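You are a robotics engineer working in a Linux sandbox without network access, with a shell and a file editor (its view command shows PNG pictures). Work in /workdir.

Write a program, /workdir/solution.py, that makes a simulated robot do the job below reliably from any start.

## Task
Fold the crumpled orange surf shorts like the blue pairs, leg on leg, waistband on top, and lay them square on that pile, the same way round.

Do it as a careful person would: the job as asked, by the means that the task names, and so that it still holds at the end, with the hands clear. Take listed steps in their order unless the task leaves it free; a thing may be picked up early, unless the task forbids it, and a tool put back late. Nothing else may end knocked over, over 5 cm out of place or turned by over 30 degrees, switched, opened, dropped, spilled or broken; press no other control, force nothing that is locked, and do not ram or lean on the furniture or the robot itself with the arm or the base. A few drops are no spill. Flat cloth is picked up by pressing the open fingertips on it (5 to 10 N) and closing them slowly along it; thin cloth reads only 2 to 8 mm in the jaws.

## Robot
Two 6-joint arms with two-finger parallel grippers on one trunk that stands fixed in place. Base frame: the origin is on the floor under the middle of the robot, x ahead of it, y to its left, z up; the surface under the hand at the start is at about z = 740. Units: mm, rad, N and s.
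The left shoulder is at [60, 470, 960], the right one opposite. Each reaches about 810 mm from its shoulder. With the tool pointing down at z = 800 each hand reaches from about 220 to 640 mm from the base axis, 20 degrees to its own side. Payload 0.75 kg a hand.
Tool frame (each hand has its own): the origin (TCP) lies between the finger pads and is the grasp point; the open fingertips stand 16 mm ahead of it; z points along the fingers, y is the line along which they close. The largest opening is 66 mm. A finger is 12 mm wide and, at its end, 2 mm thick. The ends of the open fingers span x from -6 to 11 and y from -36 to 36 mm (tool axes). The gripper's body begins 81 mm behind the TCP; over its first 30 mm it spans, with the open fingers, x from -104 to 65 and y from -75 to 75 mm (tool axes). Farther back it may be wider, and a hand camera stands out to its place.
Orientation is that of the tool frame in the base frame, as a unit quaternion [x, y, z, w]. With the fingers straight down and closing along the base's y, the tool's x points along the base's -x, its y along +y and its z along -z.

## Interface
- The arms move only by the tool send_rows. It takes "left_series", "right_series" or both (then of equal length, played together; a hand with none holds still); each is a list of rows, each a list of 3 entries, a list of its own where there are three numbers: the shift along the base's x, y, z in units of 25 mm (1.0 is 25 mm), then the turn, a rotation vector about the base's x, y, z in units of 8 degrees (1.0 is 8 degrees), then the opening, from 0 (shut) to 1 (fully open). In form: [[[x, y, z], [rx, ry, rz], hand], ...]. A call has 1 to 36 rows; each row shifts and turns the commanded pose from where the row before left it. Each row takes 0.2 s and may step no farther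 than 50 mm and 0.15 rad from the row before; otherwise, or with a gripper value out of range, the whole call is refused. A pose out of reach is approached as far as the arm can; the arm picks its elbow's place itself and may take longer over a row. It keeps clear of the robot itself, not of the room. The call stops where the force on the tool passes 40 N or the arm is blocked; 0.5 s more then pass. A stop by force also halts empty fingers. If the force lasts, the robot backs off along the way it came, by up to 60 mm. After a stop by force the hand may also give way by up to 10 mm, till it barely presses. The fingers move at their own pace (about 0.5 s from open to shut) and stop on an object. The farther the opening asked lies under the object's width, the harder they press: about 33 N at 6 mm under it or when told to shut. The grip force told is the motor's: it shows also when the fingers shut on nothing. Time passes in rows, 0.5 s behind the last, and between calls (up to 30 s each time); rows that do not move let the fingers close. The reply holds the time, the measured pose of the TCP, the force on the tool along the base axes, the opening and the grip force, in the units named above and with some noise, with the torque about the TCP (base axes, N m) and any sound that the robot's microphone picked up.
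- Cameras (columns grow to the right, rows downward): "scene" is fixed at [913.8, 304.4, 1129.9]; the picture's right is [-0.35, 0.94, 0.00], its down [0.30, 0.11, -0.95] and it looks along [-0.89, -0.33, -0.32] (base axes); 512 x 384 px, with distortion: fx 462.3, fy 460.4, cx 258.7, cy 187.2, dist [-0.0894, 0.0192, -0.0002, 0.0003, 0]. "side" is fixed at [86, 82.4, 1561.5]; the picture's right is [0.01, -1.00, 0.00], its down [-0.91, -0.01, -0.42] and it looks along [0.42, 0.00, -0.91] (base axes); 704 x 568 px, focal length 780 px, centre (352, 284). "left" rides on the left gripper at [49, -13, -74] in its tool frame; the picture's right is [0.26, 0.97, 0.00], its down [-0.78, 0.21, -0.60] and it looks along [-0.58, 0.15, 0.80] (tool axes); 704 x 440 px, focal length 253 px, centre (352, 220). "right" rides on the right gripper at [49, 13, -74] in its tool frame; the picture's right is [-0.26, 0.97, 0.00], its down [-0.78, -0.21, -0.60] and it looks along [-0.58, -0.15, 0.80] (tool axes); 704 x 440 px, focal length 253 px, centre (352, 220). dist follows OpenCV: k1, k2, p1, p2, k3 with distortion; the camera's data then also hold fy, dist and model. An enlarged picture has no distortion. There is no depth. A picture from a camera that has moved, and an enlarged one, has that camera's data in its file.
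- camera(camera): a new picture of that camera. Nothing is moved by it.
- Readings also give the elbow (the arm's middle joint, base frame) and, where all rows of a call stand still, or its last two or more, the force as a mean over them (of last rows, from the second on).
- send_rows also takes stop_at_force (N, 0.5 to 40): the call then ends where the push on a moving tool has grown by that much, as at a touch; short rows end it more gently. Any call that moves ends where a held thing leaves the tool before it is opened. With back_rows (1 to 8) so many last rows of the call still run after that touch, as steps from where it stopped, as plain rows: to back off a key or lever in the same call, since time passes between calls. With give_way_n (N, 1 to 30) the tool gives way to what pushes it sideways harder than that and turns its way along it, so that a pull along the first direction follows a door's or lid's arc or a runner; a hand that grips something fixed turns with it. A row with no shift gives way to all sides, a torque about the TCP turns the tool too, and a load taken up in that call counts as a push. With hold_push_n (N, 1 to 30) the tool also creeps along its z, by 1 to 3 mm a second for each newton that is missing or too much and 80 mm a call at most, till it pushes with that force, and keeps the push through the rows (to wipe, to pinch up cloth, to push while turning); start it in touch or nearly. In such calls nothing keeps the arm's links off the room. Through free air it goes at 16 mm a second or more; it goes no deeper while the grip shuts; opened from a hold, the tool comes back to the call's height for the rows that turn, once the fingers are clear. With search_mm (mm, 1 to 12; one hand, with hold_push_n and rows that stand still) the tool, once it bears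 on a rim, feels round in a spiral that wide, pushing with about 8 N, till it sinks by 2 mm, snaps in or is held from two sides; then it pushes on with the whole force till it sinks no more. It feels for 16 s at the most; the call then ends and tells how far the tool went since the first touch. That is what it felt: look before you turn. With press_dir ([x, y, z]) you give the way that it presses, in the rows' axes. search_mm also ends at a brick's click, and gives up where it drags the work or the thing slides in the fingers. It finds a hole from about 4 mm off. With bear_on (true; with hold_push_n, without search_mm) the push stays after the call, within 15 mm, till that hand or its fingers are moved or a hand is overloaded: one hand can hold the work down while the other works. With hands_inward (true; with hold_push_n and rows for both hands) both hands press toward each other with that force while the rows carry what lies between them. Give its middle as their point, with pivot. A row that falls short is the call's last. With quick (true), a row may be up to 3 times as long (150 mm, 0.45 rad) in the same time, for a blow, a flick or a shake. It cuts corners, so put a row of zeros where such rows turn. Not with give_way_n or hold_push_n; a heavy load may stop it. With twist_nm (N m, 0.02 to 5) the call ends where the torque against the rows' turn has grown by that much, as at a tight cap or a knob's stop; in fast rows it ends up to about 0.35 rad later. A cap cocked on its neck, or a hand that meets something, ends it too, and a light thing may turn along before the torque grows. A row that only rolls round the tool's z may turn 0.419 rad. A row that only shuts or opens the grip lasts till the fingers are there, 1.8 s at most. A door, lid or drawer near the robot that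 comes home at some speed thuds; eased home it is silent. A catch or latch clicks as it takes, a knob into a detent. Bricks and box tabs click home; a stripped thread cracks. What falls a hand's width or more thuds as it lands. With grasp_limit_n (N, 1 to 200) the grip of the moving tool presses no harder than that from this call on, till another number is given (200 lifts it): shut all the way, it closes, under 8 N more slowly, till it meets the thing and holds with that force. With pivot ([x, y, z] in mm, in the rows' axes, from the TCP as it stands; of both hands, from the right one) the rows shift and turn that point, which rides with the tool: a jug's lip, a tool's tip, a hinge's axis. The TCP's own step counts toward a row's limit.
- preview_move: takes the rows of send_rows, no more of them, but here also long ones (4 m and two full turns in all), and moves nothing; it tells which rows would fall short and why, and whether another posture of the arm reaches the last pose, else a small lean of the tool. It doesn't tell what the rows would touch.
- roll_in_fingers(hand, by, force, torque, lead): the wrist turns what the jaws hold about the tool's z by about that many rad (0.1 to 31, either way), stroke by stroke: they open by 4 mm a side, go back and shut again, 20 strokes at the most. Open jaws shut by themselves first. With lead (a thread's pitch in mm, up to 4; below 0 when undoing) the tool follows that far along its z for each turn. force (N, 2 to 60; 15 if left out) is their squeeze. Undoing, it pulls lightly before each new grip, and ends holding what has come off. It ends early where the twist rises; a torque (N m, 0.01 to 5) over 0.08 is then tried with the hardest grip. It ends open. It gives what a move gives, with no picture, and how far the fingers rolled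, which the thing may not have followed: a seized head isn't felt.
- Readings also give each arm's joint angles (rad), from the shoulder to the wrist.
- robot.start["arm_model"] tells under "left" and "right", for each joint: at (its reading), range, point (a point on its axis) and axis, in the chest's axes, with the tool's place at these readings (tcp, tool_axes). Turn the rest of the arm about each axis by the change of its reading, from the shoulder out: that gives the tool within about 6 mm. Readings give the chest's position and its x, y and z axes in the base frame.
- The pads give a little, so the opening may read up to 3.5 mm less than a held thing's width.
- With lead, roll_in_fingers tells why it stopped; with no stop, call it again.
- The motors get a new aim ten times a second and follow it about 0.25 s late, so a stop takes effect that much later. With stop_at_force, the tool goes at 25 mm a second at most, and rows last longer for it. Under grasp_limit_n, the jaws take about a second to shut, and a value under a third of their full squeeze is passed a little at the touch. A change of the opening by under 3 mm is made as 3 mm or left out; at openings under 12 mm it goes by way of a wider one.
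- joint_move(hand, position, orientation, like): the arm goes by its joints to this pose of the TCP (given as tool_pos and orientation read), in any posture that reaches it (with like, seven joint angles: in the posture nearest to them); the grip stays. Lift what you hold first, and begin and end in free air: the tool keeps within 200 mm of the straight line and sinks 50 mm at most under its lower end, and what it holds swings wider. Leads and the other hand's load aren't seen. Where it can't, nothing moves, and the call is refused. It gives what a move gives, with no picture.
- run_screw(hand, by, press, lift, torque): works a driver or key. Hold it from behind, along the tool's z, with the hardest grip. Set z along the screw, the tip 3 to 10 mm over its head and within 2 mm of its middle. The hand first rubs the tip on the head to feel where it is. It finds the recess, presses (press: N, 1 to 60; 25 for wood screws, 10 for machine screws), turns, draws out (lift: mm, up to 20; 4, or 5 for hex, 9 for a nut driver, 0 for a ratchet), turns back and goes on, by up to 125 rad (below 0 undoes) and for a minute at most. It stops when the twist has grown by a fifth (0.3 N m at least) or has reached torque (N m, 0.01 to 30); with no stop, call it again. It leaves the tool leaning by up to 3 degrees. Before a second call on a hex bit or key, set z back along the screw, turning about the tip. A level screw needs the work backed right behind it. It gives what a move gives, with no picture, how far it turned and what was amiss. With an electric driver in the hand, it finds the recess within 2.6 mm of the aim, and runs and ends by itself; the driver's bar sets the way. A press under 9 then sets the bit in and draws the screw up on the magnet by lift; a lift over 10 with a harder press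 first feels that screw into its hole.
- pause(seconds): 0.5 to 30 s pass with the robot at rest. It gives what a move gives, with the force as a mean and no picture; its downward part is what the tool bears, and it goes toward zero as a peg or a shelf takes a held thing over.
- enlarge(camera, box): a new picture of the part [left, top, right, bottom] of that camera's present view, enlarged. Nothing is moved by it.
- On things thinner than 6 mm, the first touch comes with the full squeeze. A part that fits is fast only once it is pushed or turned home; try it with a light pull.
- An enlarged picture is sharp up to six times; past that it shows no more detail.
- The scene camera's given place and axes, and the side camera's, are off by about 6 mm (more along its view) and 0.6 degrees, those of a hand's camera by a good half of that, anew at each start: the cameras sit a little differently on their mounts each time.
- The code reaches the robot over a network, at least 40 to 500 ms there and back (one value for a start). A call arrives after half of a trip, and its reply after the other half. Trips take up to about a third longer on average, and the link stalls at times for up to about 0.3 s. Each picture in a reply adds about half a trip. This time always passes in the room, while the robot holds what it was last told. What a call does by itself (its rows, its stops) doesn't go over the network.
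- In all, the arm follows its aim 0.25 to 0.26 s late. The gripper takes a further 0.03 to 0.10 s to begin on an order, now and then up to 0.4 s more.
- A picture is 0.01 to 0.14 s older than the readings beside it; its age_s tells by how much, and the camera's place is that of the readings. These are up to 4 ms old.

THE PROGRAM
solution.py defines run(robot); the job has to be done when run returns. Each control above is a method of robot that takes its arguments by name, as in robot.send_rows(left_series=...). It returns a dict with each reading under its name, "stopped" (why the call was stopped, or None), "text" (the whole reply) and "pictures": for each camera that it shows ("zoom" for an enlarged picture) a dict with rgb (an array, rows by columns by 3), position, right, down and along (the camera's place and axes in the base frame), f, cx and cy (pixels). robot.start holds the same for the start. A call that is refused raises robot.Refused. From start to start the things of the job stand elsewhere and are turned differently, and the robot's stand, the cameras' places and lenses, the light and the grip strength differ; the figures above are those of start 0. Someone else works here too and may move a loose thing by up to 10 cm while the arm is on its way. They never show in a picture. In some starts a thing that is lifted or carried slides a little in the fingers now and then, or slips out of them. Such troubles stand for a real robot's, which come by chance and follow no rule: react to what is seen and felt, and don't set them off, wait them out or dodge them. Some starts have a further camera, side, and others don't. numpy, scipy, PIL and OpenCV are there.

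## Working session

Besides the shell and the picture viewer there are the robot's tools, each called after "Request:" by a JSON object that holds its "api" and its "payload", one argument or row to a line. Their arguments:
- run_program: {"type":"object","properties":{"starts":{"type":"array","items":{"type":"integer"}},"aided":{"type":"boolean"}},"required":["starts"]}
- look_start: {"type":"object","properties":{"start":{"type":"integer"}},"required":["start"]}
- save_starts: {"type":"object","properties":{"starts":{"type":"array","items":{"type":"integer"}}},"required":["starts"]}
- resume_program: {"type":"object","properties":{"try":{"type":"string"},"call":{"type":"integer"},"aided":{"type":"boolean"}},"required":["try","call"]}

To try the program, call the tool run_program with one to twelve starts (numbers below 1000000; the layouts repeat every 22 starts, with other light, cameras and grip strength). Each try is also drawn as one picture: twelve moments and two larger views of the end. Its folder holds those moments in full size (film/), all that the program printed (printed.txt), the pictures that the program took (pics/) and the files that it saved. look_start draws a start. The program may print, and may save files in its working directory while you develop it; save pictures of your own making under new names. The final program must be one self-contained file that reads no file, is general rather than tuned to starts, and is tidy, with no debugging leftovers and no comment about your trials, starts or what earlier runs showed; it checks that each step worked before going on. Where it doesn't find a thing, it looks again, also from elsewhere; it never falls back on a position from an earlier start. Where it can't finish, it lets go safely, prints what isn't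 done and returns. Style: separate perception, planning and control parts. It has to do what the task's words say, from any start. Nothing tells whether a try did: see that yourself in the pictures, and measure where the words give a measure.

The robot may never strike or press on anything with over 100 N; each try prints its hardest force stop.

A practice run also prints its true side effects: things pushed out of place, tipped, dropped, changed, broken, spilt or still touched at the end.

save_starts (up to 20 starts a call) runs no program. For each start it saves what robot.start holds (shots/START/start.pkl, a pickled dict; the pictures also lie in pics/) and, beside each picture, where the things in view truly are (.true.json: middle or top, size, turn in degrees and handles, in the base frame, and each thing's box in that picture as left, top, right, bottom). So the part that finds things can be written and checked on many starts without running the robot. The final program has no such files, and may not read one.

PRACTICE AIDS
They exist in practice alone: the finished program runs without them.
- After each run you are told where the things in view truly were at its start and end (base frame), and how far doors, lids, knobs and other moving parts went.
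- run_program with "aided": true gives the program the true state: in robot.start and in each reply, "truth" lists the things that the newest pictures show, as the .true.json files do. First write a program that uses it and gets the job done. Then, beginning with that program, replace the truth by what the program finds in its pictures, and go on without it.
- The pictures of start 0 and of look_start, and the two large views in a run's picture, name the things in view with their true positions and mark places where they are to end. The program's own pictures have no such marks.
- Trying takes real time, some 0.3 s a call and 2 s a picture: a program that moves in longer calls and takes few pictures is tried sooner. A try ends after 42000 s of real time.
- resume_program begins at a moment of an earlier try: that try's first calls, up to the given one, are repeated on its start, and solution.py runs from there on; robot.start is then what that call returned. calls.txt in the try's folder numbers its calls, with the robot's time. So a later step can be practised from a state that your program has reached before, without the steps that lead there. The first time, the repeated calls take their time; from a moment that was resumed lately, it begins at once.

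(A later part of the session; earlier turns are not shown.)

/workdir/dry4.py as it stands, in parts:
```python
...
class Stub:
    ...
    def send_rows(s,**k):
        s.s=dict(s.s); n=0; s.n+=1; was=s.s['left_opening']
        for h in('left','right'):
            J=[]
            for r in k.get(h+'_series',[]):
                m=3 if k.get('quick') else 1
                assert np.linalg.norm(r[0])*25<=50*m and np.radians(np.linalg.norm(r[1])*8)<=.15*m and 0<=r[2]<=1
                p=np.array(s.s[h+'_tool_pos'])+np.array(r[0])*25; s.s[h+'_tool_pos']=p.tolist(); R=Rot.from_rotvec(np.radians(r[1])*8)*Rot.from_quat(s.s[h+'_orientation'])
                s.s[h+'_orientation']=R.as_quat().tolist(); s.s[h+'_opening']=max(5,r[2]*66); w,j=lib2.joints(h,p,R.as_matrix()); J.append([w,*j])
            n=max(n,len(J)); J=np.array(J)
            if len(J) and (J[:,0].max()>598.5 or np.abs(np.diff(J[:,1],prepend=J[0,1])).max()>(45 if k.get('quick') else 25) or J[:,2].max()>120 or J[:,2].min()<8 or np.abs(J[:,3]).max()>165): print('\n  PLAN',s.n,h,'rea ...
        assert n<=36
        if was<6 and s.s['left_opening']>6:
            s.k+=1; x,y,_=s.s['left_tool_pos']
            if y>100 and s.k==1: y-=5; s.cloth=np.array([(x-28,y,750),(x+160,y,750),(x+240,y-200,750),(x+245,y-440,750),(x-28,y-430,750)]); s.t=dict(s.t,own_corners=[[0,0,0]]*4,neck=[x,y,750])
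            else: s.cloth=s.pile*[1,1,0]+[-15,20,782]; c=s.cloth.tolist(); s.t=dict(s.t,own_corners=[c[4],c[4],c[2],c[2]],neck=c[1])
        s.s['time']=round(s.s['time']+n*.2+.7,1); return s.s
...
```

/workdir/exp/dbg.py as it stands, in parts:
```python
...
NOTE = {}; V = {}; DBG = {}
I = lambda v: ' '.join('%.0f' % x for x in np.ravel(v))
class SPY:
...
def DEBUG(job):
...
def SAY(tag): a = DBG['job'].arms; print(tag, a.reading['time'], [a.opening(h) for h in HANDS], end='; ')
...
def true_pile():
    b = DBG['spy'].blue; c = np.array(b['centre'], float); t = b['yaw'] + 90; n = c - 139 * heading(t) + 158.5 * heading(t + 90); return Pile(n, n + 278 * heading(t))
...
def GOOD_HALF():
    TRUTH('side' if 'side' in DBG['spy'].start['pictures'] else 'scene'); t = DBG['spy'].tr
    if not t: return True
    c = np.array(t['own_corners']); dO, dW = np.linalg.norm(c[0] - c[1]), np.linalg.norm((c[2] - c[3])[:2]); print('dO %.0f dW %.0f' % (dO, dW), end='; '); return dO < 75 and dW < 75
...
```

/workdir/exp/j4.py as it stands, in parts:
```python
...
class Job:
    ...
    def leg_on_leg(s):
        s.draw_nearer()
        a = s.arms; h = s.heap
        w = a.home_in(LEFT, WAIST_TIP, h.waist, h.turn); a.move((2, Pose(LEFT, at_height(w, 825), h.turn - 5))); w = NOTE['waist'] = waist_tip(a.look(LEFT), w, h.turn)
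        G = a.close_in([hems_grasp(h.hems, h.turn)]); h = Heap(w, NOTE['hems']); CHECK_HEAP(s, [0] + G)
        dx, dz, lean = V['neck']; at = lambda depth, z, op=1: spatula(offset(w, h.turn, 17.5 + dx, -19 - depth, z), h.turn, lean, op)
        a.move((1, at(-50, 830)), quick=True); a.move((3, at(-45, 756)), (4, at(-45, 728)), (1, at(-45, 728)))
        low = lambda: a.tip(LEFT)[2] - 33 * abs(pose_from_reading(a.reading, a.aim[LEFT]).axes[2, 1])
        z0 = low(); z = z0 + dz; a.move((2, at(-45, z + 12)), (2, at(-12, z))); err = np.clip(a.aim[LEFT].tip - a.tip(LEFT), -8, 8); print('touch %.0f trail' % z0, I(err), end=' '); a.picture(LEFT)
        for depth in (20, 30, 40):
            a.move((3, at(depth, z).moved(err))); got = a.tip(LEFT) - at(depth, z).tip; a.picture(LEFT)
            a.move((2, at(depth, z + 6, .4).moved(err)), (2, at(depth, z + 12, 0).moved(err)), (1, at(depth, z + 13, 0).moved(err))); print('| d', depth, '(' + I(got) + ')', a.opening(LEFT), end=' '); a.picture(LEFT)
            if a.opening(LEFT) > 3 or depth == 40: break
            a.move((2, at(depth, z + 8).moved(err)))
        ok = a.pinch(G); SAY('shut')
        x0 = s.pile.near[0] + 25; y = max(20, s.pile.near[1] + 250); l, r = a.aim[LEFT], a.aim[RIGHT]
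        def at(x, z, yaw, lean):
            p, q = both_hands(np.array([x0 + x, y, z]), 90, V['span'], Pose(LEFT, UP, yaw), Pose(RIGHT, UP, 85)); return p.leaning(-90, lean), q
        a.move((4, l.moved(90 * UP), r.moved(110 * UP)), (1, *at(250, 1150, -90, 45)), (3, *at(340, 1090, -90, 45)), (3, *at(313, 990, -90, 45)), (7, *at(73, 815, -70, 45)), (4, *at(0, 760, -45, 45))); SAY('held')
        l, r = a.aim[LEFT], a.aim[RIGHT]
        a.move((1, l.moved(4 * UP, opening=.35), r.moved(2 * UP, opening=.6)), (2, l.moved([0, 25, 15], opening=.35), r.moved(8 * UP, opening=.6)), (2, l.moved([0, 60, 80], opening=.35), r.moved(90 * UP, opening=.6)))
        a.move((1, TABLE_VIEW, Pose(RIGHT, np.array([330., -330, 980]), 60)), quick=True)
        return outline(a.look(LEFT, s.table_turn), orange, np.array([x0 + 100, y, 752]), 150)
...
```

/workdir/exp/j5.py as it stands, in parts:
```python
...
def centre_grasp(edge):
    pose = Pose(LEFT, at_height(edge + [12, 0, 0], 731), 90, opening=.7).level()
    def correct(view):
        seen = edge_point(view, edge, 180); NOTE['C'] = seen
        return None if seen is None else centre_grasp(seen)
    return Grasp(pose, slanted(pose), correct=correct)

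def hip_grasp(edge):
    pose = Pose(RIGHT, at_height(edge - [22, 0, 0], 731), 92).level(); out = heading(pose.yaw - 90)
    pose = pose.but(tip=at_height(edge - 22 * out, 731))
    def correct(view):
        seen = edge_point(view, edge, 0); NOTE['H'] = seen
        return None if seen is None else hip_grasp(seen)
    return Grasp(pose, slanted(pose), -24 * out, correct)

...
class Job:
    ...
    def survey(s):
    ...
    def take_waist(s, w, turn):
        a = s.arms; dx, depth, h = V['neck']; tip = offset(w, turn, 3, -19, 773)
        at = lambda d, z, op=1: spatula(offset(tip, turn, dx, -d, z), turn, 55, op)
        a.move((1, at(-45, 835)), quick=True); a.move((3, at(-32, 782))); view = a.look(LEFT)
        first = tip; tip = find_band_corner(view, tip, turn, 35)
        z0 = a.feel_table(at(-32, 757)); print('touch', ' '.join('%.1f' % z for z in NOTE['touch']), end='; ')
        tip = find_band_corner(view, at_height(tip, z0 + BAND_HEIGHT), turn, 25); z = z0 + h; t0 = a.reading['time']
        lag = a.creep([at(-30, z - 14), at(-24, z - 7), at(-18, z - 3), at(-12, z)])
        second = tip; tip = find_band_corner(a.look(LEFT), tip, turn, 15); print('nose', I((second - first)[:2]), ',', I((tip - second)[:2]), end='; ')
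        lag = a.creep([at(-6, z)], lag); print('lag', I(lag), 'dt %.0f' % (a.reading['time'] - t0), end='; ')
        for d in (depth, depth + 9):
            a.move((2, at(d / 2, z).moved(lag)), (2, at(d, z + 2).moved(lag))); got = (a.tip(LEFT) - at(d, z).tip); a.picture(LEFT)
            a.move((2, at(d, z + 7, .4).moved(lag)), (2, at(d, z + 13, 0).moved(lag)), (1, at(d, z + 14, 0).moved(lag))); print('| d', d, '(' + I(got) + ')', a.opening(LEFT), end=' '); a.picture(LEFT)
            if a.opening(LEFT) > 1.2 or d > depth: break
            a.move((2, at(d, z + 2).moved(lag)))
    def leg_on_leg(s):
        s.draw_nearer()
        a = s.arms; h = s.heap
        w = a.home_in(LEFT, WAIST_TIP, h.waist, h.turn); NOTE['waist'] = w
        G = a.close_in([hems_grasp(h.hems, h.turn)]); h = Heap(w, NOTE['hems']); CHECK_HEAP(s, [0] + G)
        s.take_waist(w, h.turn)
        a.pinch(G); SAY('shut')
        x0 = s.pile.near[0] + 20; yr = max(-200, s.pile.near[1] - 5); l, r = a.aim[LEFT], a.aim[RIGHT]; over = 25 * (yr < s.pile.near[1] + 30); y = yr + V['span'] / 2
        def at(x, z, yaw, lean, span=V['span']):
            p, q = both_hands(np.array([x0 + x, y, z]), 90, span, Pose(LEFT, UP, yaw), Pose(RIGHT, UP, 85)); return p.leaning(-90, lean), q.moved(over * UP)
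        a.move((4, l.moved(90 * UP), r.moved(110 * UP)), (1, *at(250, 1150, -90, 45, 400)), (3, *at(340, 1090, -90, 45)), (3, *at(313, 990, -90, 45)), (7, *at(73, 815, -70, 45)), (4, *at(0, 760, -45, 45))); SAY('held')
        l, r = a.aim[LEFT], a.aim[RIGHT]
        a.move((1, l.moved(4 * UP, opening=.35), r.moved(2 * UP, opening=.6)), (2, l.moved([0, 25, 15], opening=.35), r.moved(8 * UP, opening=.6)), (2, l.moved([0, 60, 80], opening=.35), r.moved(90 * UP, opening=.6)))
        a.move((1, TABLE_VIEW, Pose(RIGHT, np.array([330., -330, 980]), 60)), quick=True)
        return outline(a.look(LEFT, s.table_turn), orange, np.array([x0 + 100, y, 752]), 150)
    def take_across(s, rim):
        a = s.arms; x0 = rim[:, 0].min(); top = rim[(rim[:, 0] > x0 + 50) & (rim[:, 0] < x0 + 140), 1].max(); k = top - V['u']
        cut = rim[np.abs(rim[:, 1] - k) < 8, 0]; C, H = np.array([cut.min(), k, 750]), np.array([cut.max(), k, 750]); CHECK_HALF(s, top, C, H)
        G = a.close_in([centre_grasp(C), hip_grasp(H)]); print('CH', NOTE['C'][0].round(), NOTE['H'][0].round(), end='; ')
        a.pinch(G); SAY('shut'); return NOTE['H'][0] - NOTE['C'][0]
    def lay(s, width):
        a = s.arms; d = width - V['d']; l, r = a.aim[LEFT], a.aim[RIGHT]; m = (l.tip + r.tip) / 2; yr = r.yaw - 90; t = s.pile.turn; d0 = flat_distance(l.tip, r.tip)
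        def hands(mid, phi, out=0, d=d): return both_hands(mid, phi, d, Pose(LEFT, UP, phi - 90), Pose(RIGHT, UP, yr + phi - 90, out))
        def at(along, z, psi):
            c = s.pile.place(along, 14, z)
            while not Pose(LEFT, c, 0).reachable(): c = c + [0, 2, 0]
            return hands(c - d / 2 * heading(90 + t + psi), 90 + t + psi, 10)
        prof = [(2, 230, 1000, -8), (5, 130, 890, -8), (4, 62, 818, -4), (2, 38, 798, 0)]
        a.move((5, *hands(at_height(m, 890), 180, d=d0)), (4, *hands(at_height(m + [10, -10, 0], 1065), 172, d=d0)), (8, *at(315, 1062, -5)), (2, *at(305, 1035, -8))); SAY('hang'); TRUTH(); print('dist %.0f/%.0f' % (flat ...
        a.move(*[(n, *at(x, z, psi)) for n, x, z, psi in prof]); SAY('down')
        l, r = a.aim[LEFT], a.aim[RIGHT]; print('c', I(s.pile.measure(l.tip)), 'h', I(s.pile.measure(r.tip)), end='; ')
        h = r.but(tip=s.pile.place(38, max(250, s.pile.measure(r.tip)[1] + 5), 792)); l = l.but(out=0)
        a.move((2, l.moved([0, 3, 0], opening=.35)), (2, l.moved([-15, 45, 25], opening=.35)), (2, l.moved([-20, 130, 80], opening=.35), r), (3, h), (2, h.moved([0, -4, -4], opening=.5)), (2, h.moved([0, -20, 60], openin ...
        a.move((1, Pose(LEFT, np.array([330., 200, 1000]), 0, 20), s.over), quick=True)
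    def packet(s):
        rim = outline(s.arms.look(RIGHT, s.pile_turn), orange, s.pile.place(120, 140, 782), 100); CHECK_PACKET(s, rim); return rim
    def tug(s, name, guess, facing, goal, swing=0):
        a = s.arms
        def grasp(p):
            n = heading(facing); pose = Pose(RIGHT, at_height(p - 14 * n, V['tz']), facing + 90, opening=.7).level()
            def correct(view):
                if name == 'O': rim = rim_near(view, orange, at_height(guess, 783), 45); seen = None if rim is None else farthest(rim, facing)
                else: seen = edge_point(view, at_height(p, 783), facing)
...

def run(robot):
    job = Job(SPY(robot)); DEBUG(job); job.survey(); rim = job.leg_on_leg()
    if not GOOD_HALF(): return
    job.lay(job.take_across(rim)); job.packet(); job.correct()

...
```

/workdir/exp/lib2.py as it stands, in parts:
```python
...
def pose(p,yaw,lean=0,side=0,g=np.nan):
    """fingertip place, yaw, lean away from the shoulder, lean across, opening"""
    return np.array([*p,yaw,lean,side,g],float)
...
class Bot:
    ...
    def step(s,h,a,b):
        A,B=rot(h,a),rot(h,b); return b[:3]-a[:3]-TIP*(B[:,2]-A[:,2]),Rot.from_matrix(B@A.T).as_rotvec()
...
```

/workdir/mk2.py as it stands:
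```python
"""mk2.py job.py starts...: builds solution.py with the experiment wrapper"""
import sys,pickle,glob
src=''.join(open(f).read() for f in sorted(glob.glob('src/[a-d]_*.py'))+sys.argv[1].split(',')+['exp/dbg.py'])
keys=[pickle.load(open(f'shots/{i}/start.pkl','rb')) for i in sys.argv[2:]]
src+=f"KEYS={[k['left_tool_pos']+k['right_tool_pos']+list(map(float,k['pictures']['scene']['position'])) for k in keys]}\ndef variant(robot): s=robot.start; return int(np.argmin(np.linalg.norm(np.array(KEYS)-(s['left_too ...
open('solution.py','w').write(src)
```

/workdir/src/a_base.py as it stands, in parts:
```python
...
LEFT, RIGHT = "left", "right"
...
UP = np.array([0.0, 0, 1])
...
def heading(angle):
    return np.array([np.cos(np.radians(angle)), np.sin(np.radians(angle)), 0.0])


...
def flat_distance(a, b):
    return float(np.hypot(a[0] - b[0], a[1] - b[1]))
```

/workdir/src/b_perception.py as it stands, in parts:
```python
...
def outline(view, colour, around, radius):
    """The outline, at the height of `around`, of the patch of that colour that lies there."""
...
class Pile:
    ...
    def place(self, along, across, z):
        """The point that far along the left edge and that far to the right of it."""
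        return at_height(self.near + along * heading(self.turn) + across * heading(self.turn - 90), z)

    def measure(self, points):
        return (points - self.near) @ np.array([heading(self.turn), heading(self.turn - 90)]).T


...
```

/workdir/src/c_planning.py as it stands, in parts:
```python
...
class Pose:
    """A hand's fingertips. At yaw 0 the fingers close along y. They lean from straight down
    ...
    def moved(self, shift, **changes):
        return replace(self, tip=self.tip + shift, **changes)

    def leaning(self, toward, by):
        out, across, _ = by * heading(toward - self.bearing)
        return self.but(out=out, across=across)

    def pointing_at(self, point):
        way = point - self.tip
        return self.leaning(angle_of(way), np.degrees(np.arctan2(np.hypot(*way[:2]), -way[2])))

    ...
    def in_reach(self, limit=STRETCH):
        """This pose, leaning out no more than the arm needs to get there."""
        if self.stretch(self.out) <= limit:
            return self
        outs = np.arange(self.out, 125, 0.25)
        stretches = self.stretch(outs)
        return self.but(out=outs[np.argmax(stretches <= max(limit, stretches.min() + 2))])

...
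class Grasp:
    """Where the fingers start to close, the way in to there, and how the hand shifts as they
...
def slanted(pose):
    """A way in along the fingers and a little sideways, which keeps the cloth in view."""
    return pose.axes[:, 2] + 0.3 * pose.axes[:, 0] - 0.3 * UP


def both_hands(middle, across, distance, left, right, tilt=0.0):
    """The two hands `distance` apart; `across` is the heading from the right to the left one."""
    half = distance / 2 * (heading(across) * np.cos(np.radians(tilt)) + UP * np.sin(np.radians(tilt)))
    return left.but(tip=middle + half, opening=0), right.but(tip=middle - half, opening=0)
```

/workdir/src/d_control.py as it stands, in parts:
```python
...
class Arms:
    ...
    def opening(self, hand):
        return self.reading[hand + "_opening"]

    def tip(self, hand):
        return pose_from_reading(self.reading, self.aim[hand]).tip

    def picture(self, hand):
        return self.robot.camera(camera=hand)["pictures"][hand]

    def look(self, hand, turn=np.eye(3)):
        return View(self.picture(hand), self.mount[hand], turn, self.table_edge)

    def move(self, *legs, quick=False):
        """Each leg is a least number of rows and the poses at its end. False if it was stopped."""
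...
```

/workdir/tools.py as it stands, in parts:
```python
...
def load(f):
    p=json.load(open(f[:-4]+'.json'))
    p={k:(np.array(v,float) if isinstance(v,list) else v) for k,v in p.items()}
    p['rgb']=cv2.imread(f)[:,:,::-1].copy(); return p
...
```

View /workdir/tmp/a2.png

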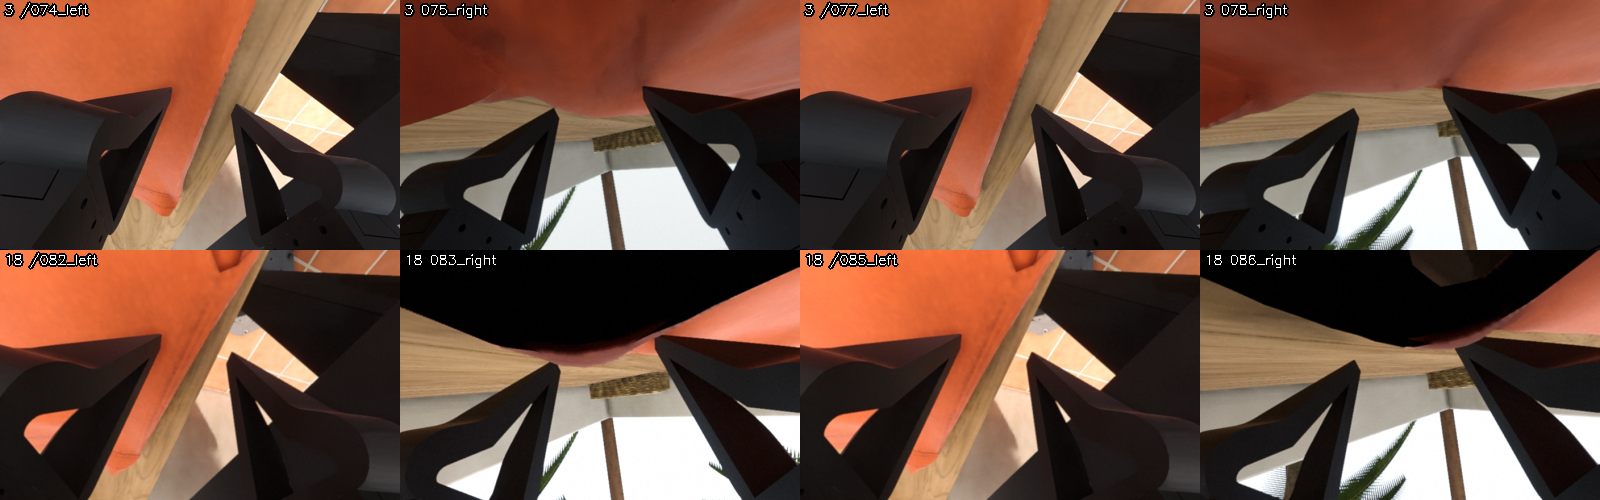

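```bash
cd /workdir && python - <<'E'
import pickle,numpy as np
m=pickle.load(open('shots/0/start.pkl','rb'))['arm_model']
for h in m:
    j=m[h]['joints'] if isinstance(m[h],dict) and 'joints' in m[h] else m[h]
    print(h,[np.degrees(x['range']).round().tolist() for x in j] if isinstance(j,list) else j)
E
python - <<'E'
s=open('/workdir/exp/j5.py').read()
# waist retry
s=s.replace("""        for d in (depth, depth + 9):
            a.move((2, at(d / 2, z).moved(lag)), (2, at(d, z + 2).moved(lag))); got = (a.tip(LEFT) - at(d, z).tip); a.picture(LEFT)
            a.move((2, at(d, z + 7, .4).moved(lag)), (2, at(d, z + 13, 0).moved(lag)), (1, at(d, z + 14, 0).moved(lag))); print('| d', d, '(' + I(got) + ')', a.opening(LEFT), end=' '); a.picture(LEFT)
            if a.opening(LEFT) > 1.2 or d > depth: break
            a.move((2, at(d, z + 2).moved(lag)))""","""        for d in (depth, depth + 9):
            a.move((2, at(d / 2, z).moved(lag)), (2, at(d, z + 1).moved(lag))); got = (a.tip(LEFT) - at(d, z).tip); a.picture(LEFT)
            a.move((2, at(d, z + 7, .4).moved(lag)), (2, at(d, z + 13, 0).moved(lag)), (1, at(d, z + 14, 0).moved(lag))); print('| d', d, '(' + I(got) + ')', a.opening(LEFT), end=' ')
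            if a.opening(LEFT) > 3.2 or d > depth: break
            z -= 4; a.move((2, at(d, z + 2).moved(lag)), (3, at(-8, z - 2).moved(lag)))""")
s=s.replace("print('touch', ' '.join('%.1f' % z for z in NOTE['touch']), end='; ')","pass").replace("print('nose', I((second - first)[:2]), ',', I((tip - second)[:2]), end='; ')","pass").replace("print('lag', I(lag), 'dt %.0f' % (a.reading['time'] - t0), end='; ')","pass")
s=s.replace("yr = max(-200, s.pile.near[1] - 5)","yr = max(-105, s.pile.near[1] + 70) - 178").replace("x0 = s.pile.near[0] + 20","x0 = s.pile.near[0] + 25")
s=s.replace("return Grasp(pose, slanted(pose), correct=correct)\n\ndef hip","return Grasp(pose, slanted(pose), 10 * heading(pose.yaw - 90), correct)\n\ndef hip").replace("-24 * out, correct","-30 * out, correct")
s=s.replace("""        return outline(a.look(LEFT, s.table_turn), orange, np.array([x0 + 100, y, 752]), 150)""","""        return outline(a.look(LEFT, s.table_turn), orange, np.array([x0 + 100, y, 752]), 150)""")
s=s.replace("print('CH', NOTE['C'][0].round(), NOTE['H'][0].round(), end='; ')","print('CH', NOTE['C'][0].round(), NOTE['H'][0].round(), 'lean', I([G[1].pose.yaw, G[1].pose.out, G[1].pose.across]), end='; ')")
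i=s.index("    def lay(s, width):"); j=s.index("    def packet(s):")
s=s[:i]+'''    def lay(s, width):
        a = s.arms; d = width - V['d']; l, r = a.aim[LEFT], a.aim[RIGHT]; m = (l.tip + r.tip) / 2; P = s.pile; turn = r.yaw - 90
        def hands(x, y, z):
            p, q = both_hands(np.array([x, y, z]), 180, d, Pose(LEFT, UP, 90), Pose(RIGHT, UP, r.yaw)); return p, q.leaning(90, V['lean'])
        x = P.near[0] + 55 + d / 2
        a.move((5, *hands(m[0] + 10, m[1] + 30, 860)), (5, *hands(x, 55, 985)), (3, *hands(x, 65, 975))); SAY('hang'); WHERE(s); print('dist %.0f/%.0f' % (flat_distance(a.tip(LEFT), a.tip(RIGHT)), d), end='; ')
        a.move((2, *hands(x, 40, 950)), (7, *hands(x, -120, 885)), (5, *hands(x, -225, 805))); SAY('down')
        l, r = a.aim[LEFT], a.aim[RIGHT]
        a.move((2, l.moved([0, 0, -5], opening=.35)), (3, l.moved([-50, 0, 25], opening=.35)), (2, l.moved([-70, 80, 110], opening=.35)))
        a.move((1, Pose(LEFT, P.place(0, -230, 1130), -40).pointing_at(P.place(60, 60, 770))), quick=True); WHERE(s)
        here = P.measure(r.tip); alpha = 90 - P.turn; path = V['path']
        for n, goal in enumerate(path):
            goal = np.array(goal, float); legs = []; count = int(np.linalg.norm(goal - here) / V['step']) + 1; step = (goal - here) / count
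            for _ in range(count):
                here = here + step; alpha -= np.degrees(np.linalg.norm(step) / 218 * np.sin(np.radians(alpha + 36.5) - np.arctan2(step[1], -step[0])))
                legs.append((1, Pose(RIGHT, P.place(*here, V['hz']), P.turn + alpha + turn, opening=0).leaning(P.turn + alpha, V['lean']).in_reach()))
            a.move(*legs)
            if n >= len(path) - 3: print('a%.0f' % alpha, I(P.measure(a.tip(RIGHT))), a.opening(RIGHT), end=' '); WHERE(s)
        h = a.aim[RIGHT]; right = heading(P.turn - 90)
        a.move((2, h.moved(-8 * UP)), (2, h.moved(12 * right - 8 * UP, opening=.5)), (3, h.moved(30 * right + 70 * UP, opening=.5)))
        a.move((1, s.over), quick=True)
'''+s[j:]
i=s.index("def run(robot):")
s=s[:i]+'''def WHERE(s):
    s.arms.picture(LEFT); t = DBG['spy'].tr; p = true_pile()
    print('[', ', '.join(I(p.measure(np.array(q))) for q in t['own_corners'] + [t['neck']]), 'z', I([q[2] for q in t['own_corners'][:2]]), '] ')

def run(robot):
    job = Job(SPY(robot)); DEBUG(job); job.survey(); rim = job.leg_on_leg()
    if not GOOD_HALF(): return
    job.lay(job.take_across(rim)); job.packet()

def variant_values(k):
    paths = [[(330, 60), (370, 150), (350, 215), (280, 235), (140, 227), (14, 220)], [(300, 100), (300, 220), (240, 280), (150, 275), (14, 220)], [(340, 100), (350, 220), (290, 290), (180, 280), (14, 220)]]
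    return dict(neck=(5, 19, 24.5), lvl=26, rake=(0, 14), u=262, span=422, d=78, drag=(415, 100, 737), tz=763, lean=[0, 30][k % 2], path=paths[k // 2 % 3], hz=[792, 805][k // 6], step=25)
'''
open('/workdir/exp/j6.py','w').write(s)
E
sed -i "s/y=-5; s.cloth/y=-5; s.cloth/" dry4.py; python mk2.py exp/j6.py 0 3 5 6 7 8 10 11 12 15 17 18 && sed -i 's/if y>100 and s.k==1: y-=5/if y>50 and s.k==1: y-=60/' dry4.py && python dry4.py 0 3 17 2>&1 | cut -c1-420
```

```text
left {'at': [0.69796, 0.09093, 0.0, 1.52402, -0.00035, 1.54741, 0.69429], 'range': [[-3.05433, 3.05433], [-1.81514, 1.22173], [0.0, 0.0], [0.03491, 3.10669], [-3.05433, 3.05433], [-1.8326, 2.19911], [-3.05433, 3.05433]], 'point': [[60.0, 470.0, -48.0], [60.0, 470.0, 0.0], [60.0, 470.0, 0.0], [126.3, 414.4, 293.4], [279.4, 286.0, 284.5], [355.9, 221.8, 280.1], [354.3, 223.2, 175.4]], 'axis': [[0.0, 0.0, -1.0], [0.6426, 0.7662, 0.0], [0.0, 0.0, 0.0], [0.6426, 0.7662, 0.0], [-0.7654, 0.642, 0.0442], [0.6426, 0.7662, 0.0004], [0.0157, -0.0137, 0.9998]], 'slides': [False, False, False, False, False, False, False], 'tcp': [352.9, 224.5, 80.4], 'tool_axes': [[-0.9999, 0.0028, 0.015], [0.003, 0.9999, 0.0136], [-0.0149, 0.0137, -0.9998]]}
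right {'at': [0.94876, 0.4845, 0.0, 1.08106, 0.0, 1.59959, 0.94265], 'range': [[-3.05433, 3.05433], [-1.81514, 1.22173], [0.0, 0.0], [0.03491, 3.10669], [-3.05433, 3.05433], [-1.8326, 2.19911], [-3.05433, 3.05433]], 'point': [[60.0, -470.0, -48.1], [60.0, -470.0, 0.0], [60.0, -470.0, 0.0], [172.1, -313.6, 237.7], [288.7, -151.1, 238.8], [346.9, -69.8, 239.3], [345.5, -71.8, 134.6]], 'axis': [[0.0, 0.0, 1.0], [-0.8127, 0.5827, 0.0], [0.0, 0.0, 0.0], [-0.8127, 0.5827, 0.0], [0.5827, 0.8127, 0.0052], [-0.8127, 0.5827, 0.0], [-0.0137, -0.0192, -0.9997]], 'slides': [False, False, False, False, False, False, False], 'tcp': [344.3, -73.6, 39.6], 'tool_axes': [[-0.9999, -0.0053, 0.013], [-0.0055, 0.9998, -0.0191], [-0.0129, -0.0192, -0.9997]]}

== start 0
variant 0; pile err -0 4 , -1 -0 cam 2; heap turn err -0 wide 8 -3 , 5 -3 close 8 -3 , -4 -1 lean 7 -9; | d 19 (0 0 1) 5 shut 37.0 [5, 5]; held 44.3 [5, 5]; dO 0 dW 0; top err 3 CH 297 565 -109; CH 292.0 557.0 lean 92 3 5; shut 56.2 [5, 5]; hang 59.5 [5, 5]; [ -290 -259, -290 -259, -290 -259, -290 -259, 31 -404 z 0 0 ] 
dist 187/187; down 63.3 [5, 5]; [ 183 297, 183 297, 263 168, 263 168, 266 -17 z 782 782 ] 
a56 280 235 5 [ 183 297, 183 297, 263 168, 263 168, 266 -17 z 782 782 ] 
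a20 140 227 5 [ 183 297, 183 297, 263 168, 263 168, 266 -17 z 782 782 ] 
a-5 14 220 5 [ 183 297, 183 297, 263 168, 263 168, 266 -17 z 782 782 ] 

seen -18 268 -21 298 | O0 183 297, O1 183 297, W2 263 168, W3 263 168, N 266 -17 top 825 t 82.6; cpu 1.1

== start 3
variant 1; pile err 1 3 , 1 -1 cam 2; heap turn err -1 wide 3 -2 , -1 -2 close 2 -2 , -2 -1 lean 6 -13; | d 19 (0 0 1) 5 shut 36.6 [5, 5]; held 43.7 [5, 5]; dO 0 dW 0; top err 3 CH 292 560 -109; CH 292.0 560.0 lean 92 5 7; shut 55.6 [5, 5]; hang 58.9 [5, 5]; [ -291 -209, -291 -209, -291 -209, -291 -209, 31 -354 z 0 0 ] 
dist 190/190; down 62.7 [5, 5]; [ 183 297, 183 297, 263 168, 263 168, 266 -17 z 782 782 ] 
a59 280 235 5 [ 183 297, 183 297, 263 168, 263 168, 266 -17 z 782 782 ] 
a23 140 227 5 [ 183 297, 183 297, 263 168, 263 168, 266 -17 z 782 782 ] 

  PLAN 39 right reach 253 q4 [  99.  133.   -6.   23. -139. -126.] q5 -8.0 14.0 q6 -150.0 142.0
a-3 14 220 5 [ 183 297, 183 297, 263 168, 263 168, 266 -17 z 782 782 ] 

  PLAN 40 right reach 172 q4 [-131. -135. -135. -135.  -97.  -54.  -34.] q5 12.0 21.0 q6 -154.0 -44.0
seen -19 270 -20 301 | O0 183 297, O1 183 297, W2 263 168, W3 263 168, N 266 -17 top 825 t 81.8; cpu 1.1

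== start 17
variant 10; pile err 1 1 , -0 -4 cam 2; heap turn err -1 wide 5 -3 , 2 -3 close 5 -3 , -2 -3 lean 13 -22; | d 19 (0 0 1) 5 shut 37.4 [5, 5]; held 44.7 [5, 5]; dO 0 dW 0; top err 2 CH 295 562 -87; CH 293.0 561.0 lean 92 8 11; shut 56.6 [5, 5]; hang 59.9 [5, 5]; [ -292 -159, -292 -159, -292 -159, -292 -159, 30 -326 z 0 0 ] 
dist 190/190; down 63.7 [5, 5]; [ 183 297, 183 297, 263 168, 263 168, 266 -17 z 782 782 ] 
a63 290 290 5 [ 183 297, 183 297, 263 168, 263 168, 266 -17 z 782 782 ] 
a34 180 280 5 [ 183 297, 183 297, 263 168, 263 168, 266 -17 z 782 782 ] 
a-8 14 220 5 [ 183 297, 183 297, 263 168, 263 168, 266 -17 z 782 782 ] 
seen -19 269 -19 300 | O0 183 297, O1 183 297, W2 263 168, W3 263 168, N 266 -17 top 825 t 82.1; cpu 1.1
```

```bash
cd /workdir && sed -i "s/.leaning(P.turn + alpha, V\['lean'\]).in_reach()))/.leaning(P.turn + alpha, V['lean'] * np.clip(here[0] \/ 200, 0, 1)).in_reach()))/" exp/j6.py && python mk2.py exp/j6.py 0 3 5 6 7 8 10 11 12 15 17 18 && python dry4.py 0 3 5 6 7 8 10 11 12 15 17 18 2>&1 | grep -E "PLAN|Error|==" | cut -c1-200
```

```text
== start 0
== start 3
== start 5
== start 6
== start 7
== start 8
== start 10
== start 11
== start 12
== start 15
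== start 17
== start 18
```

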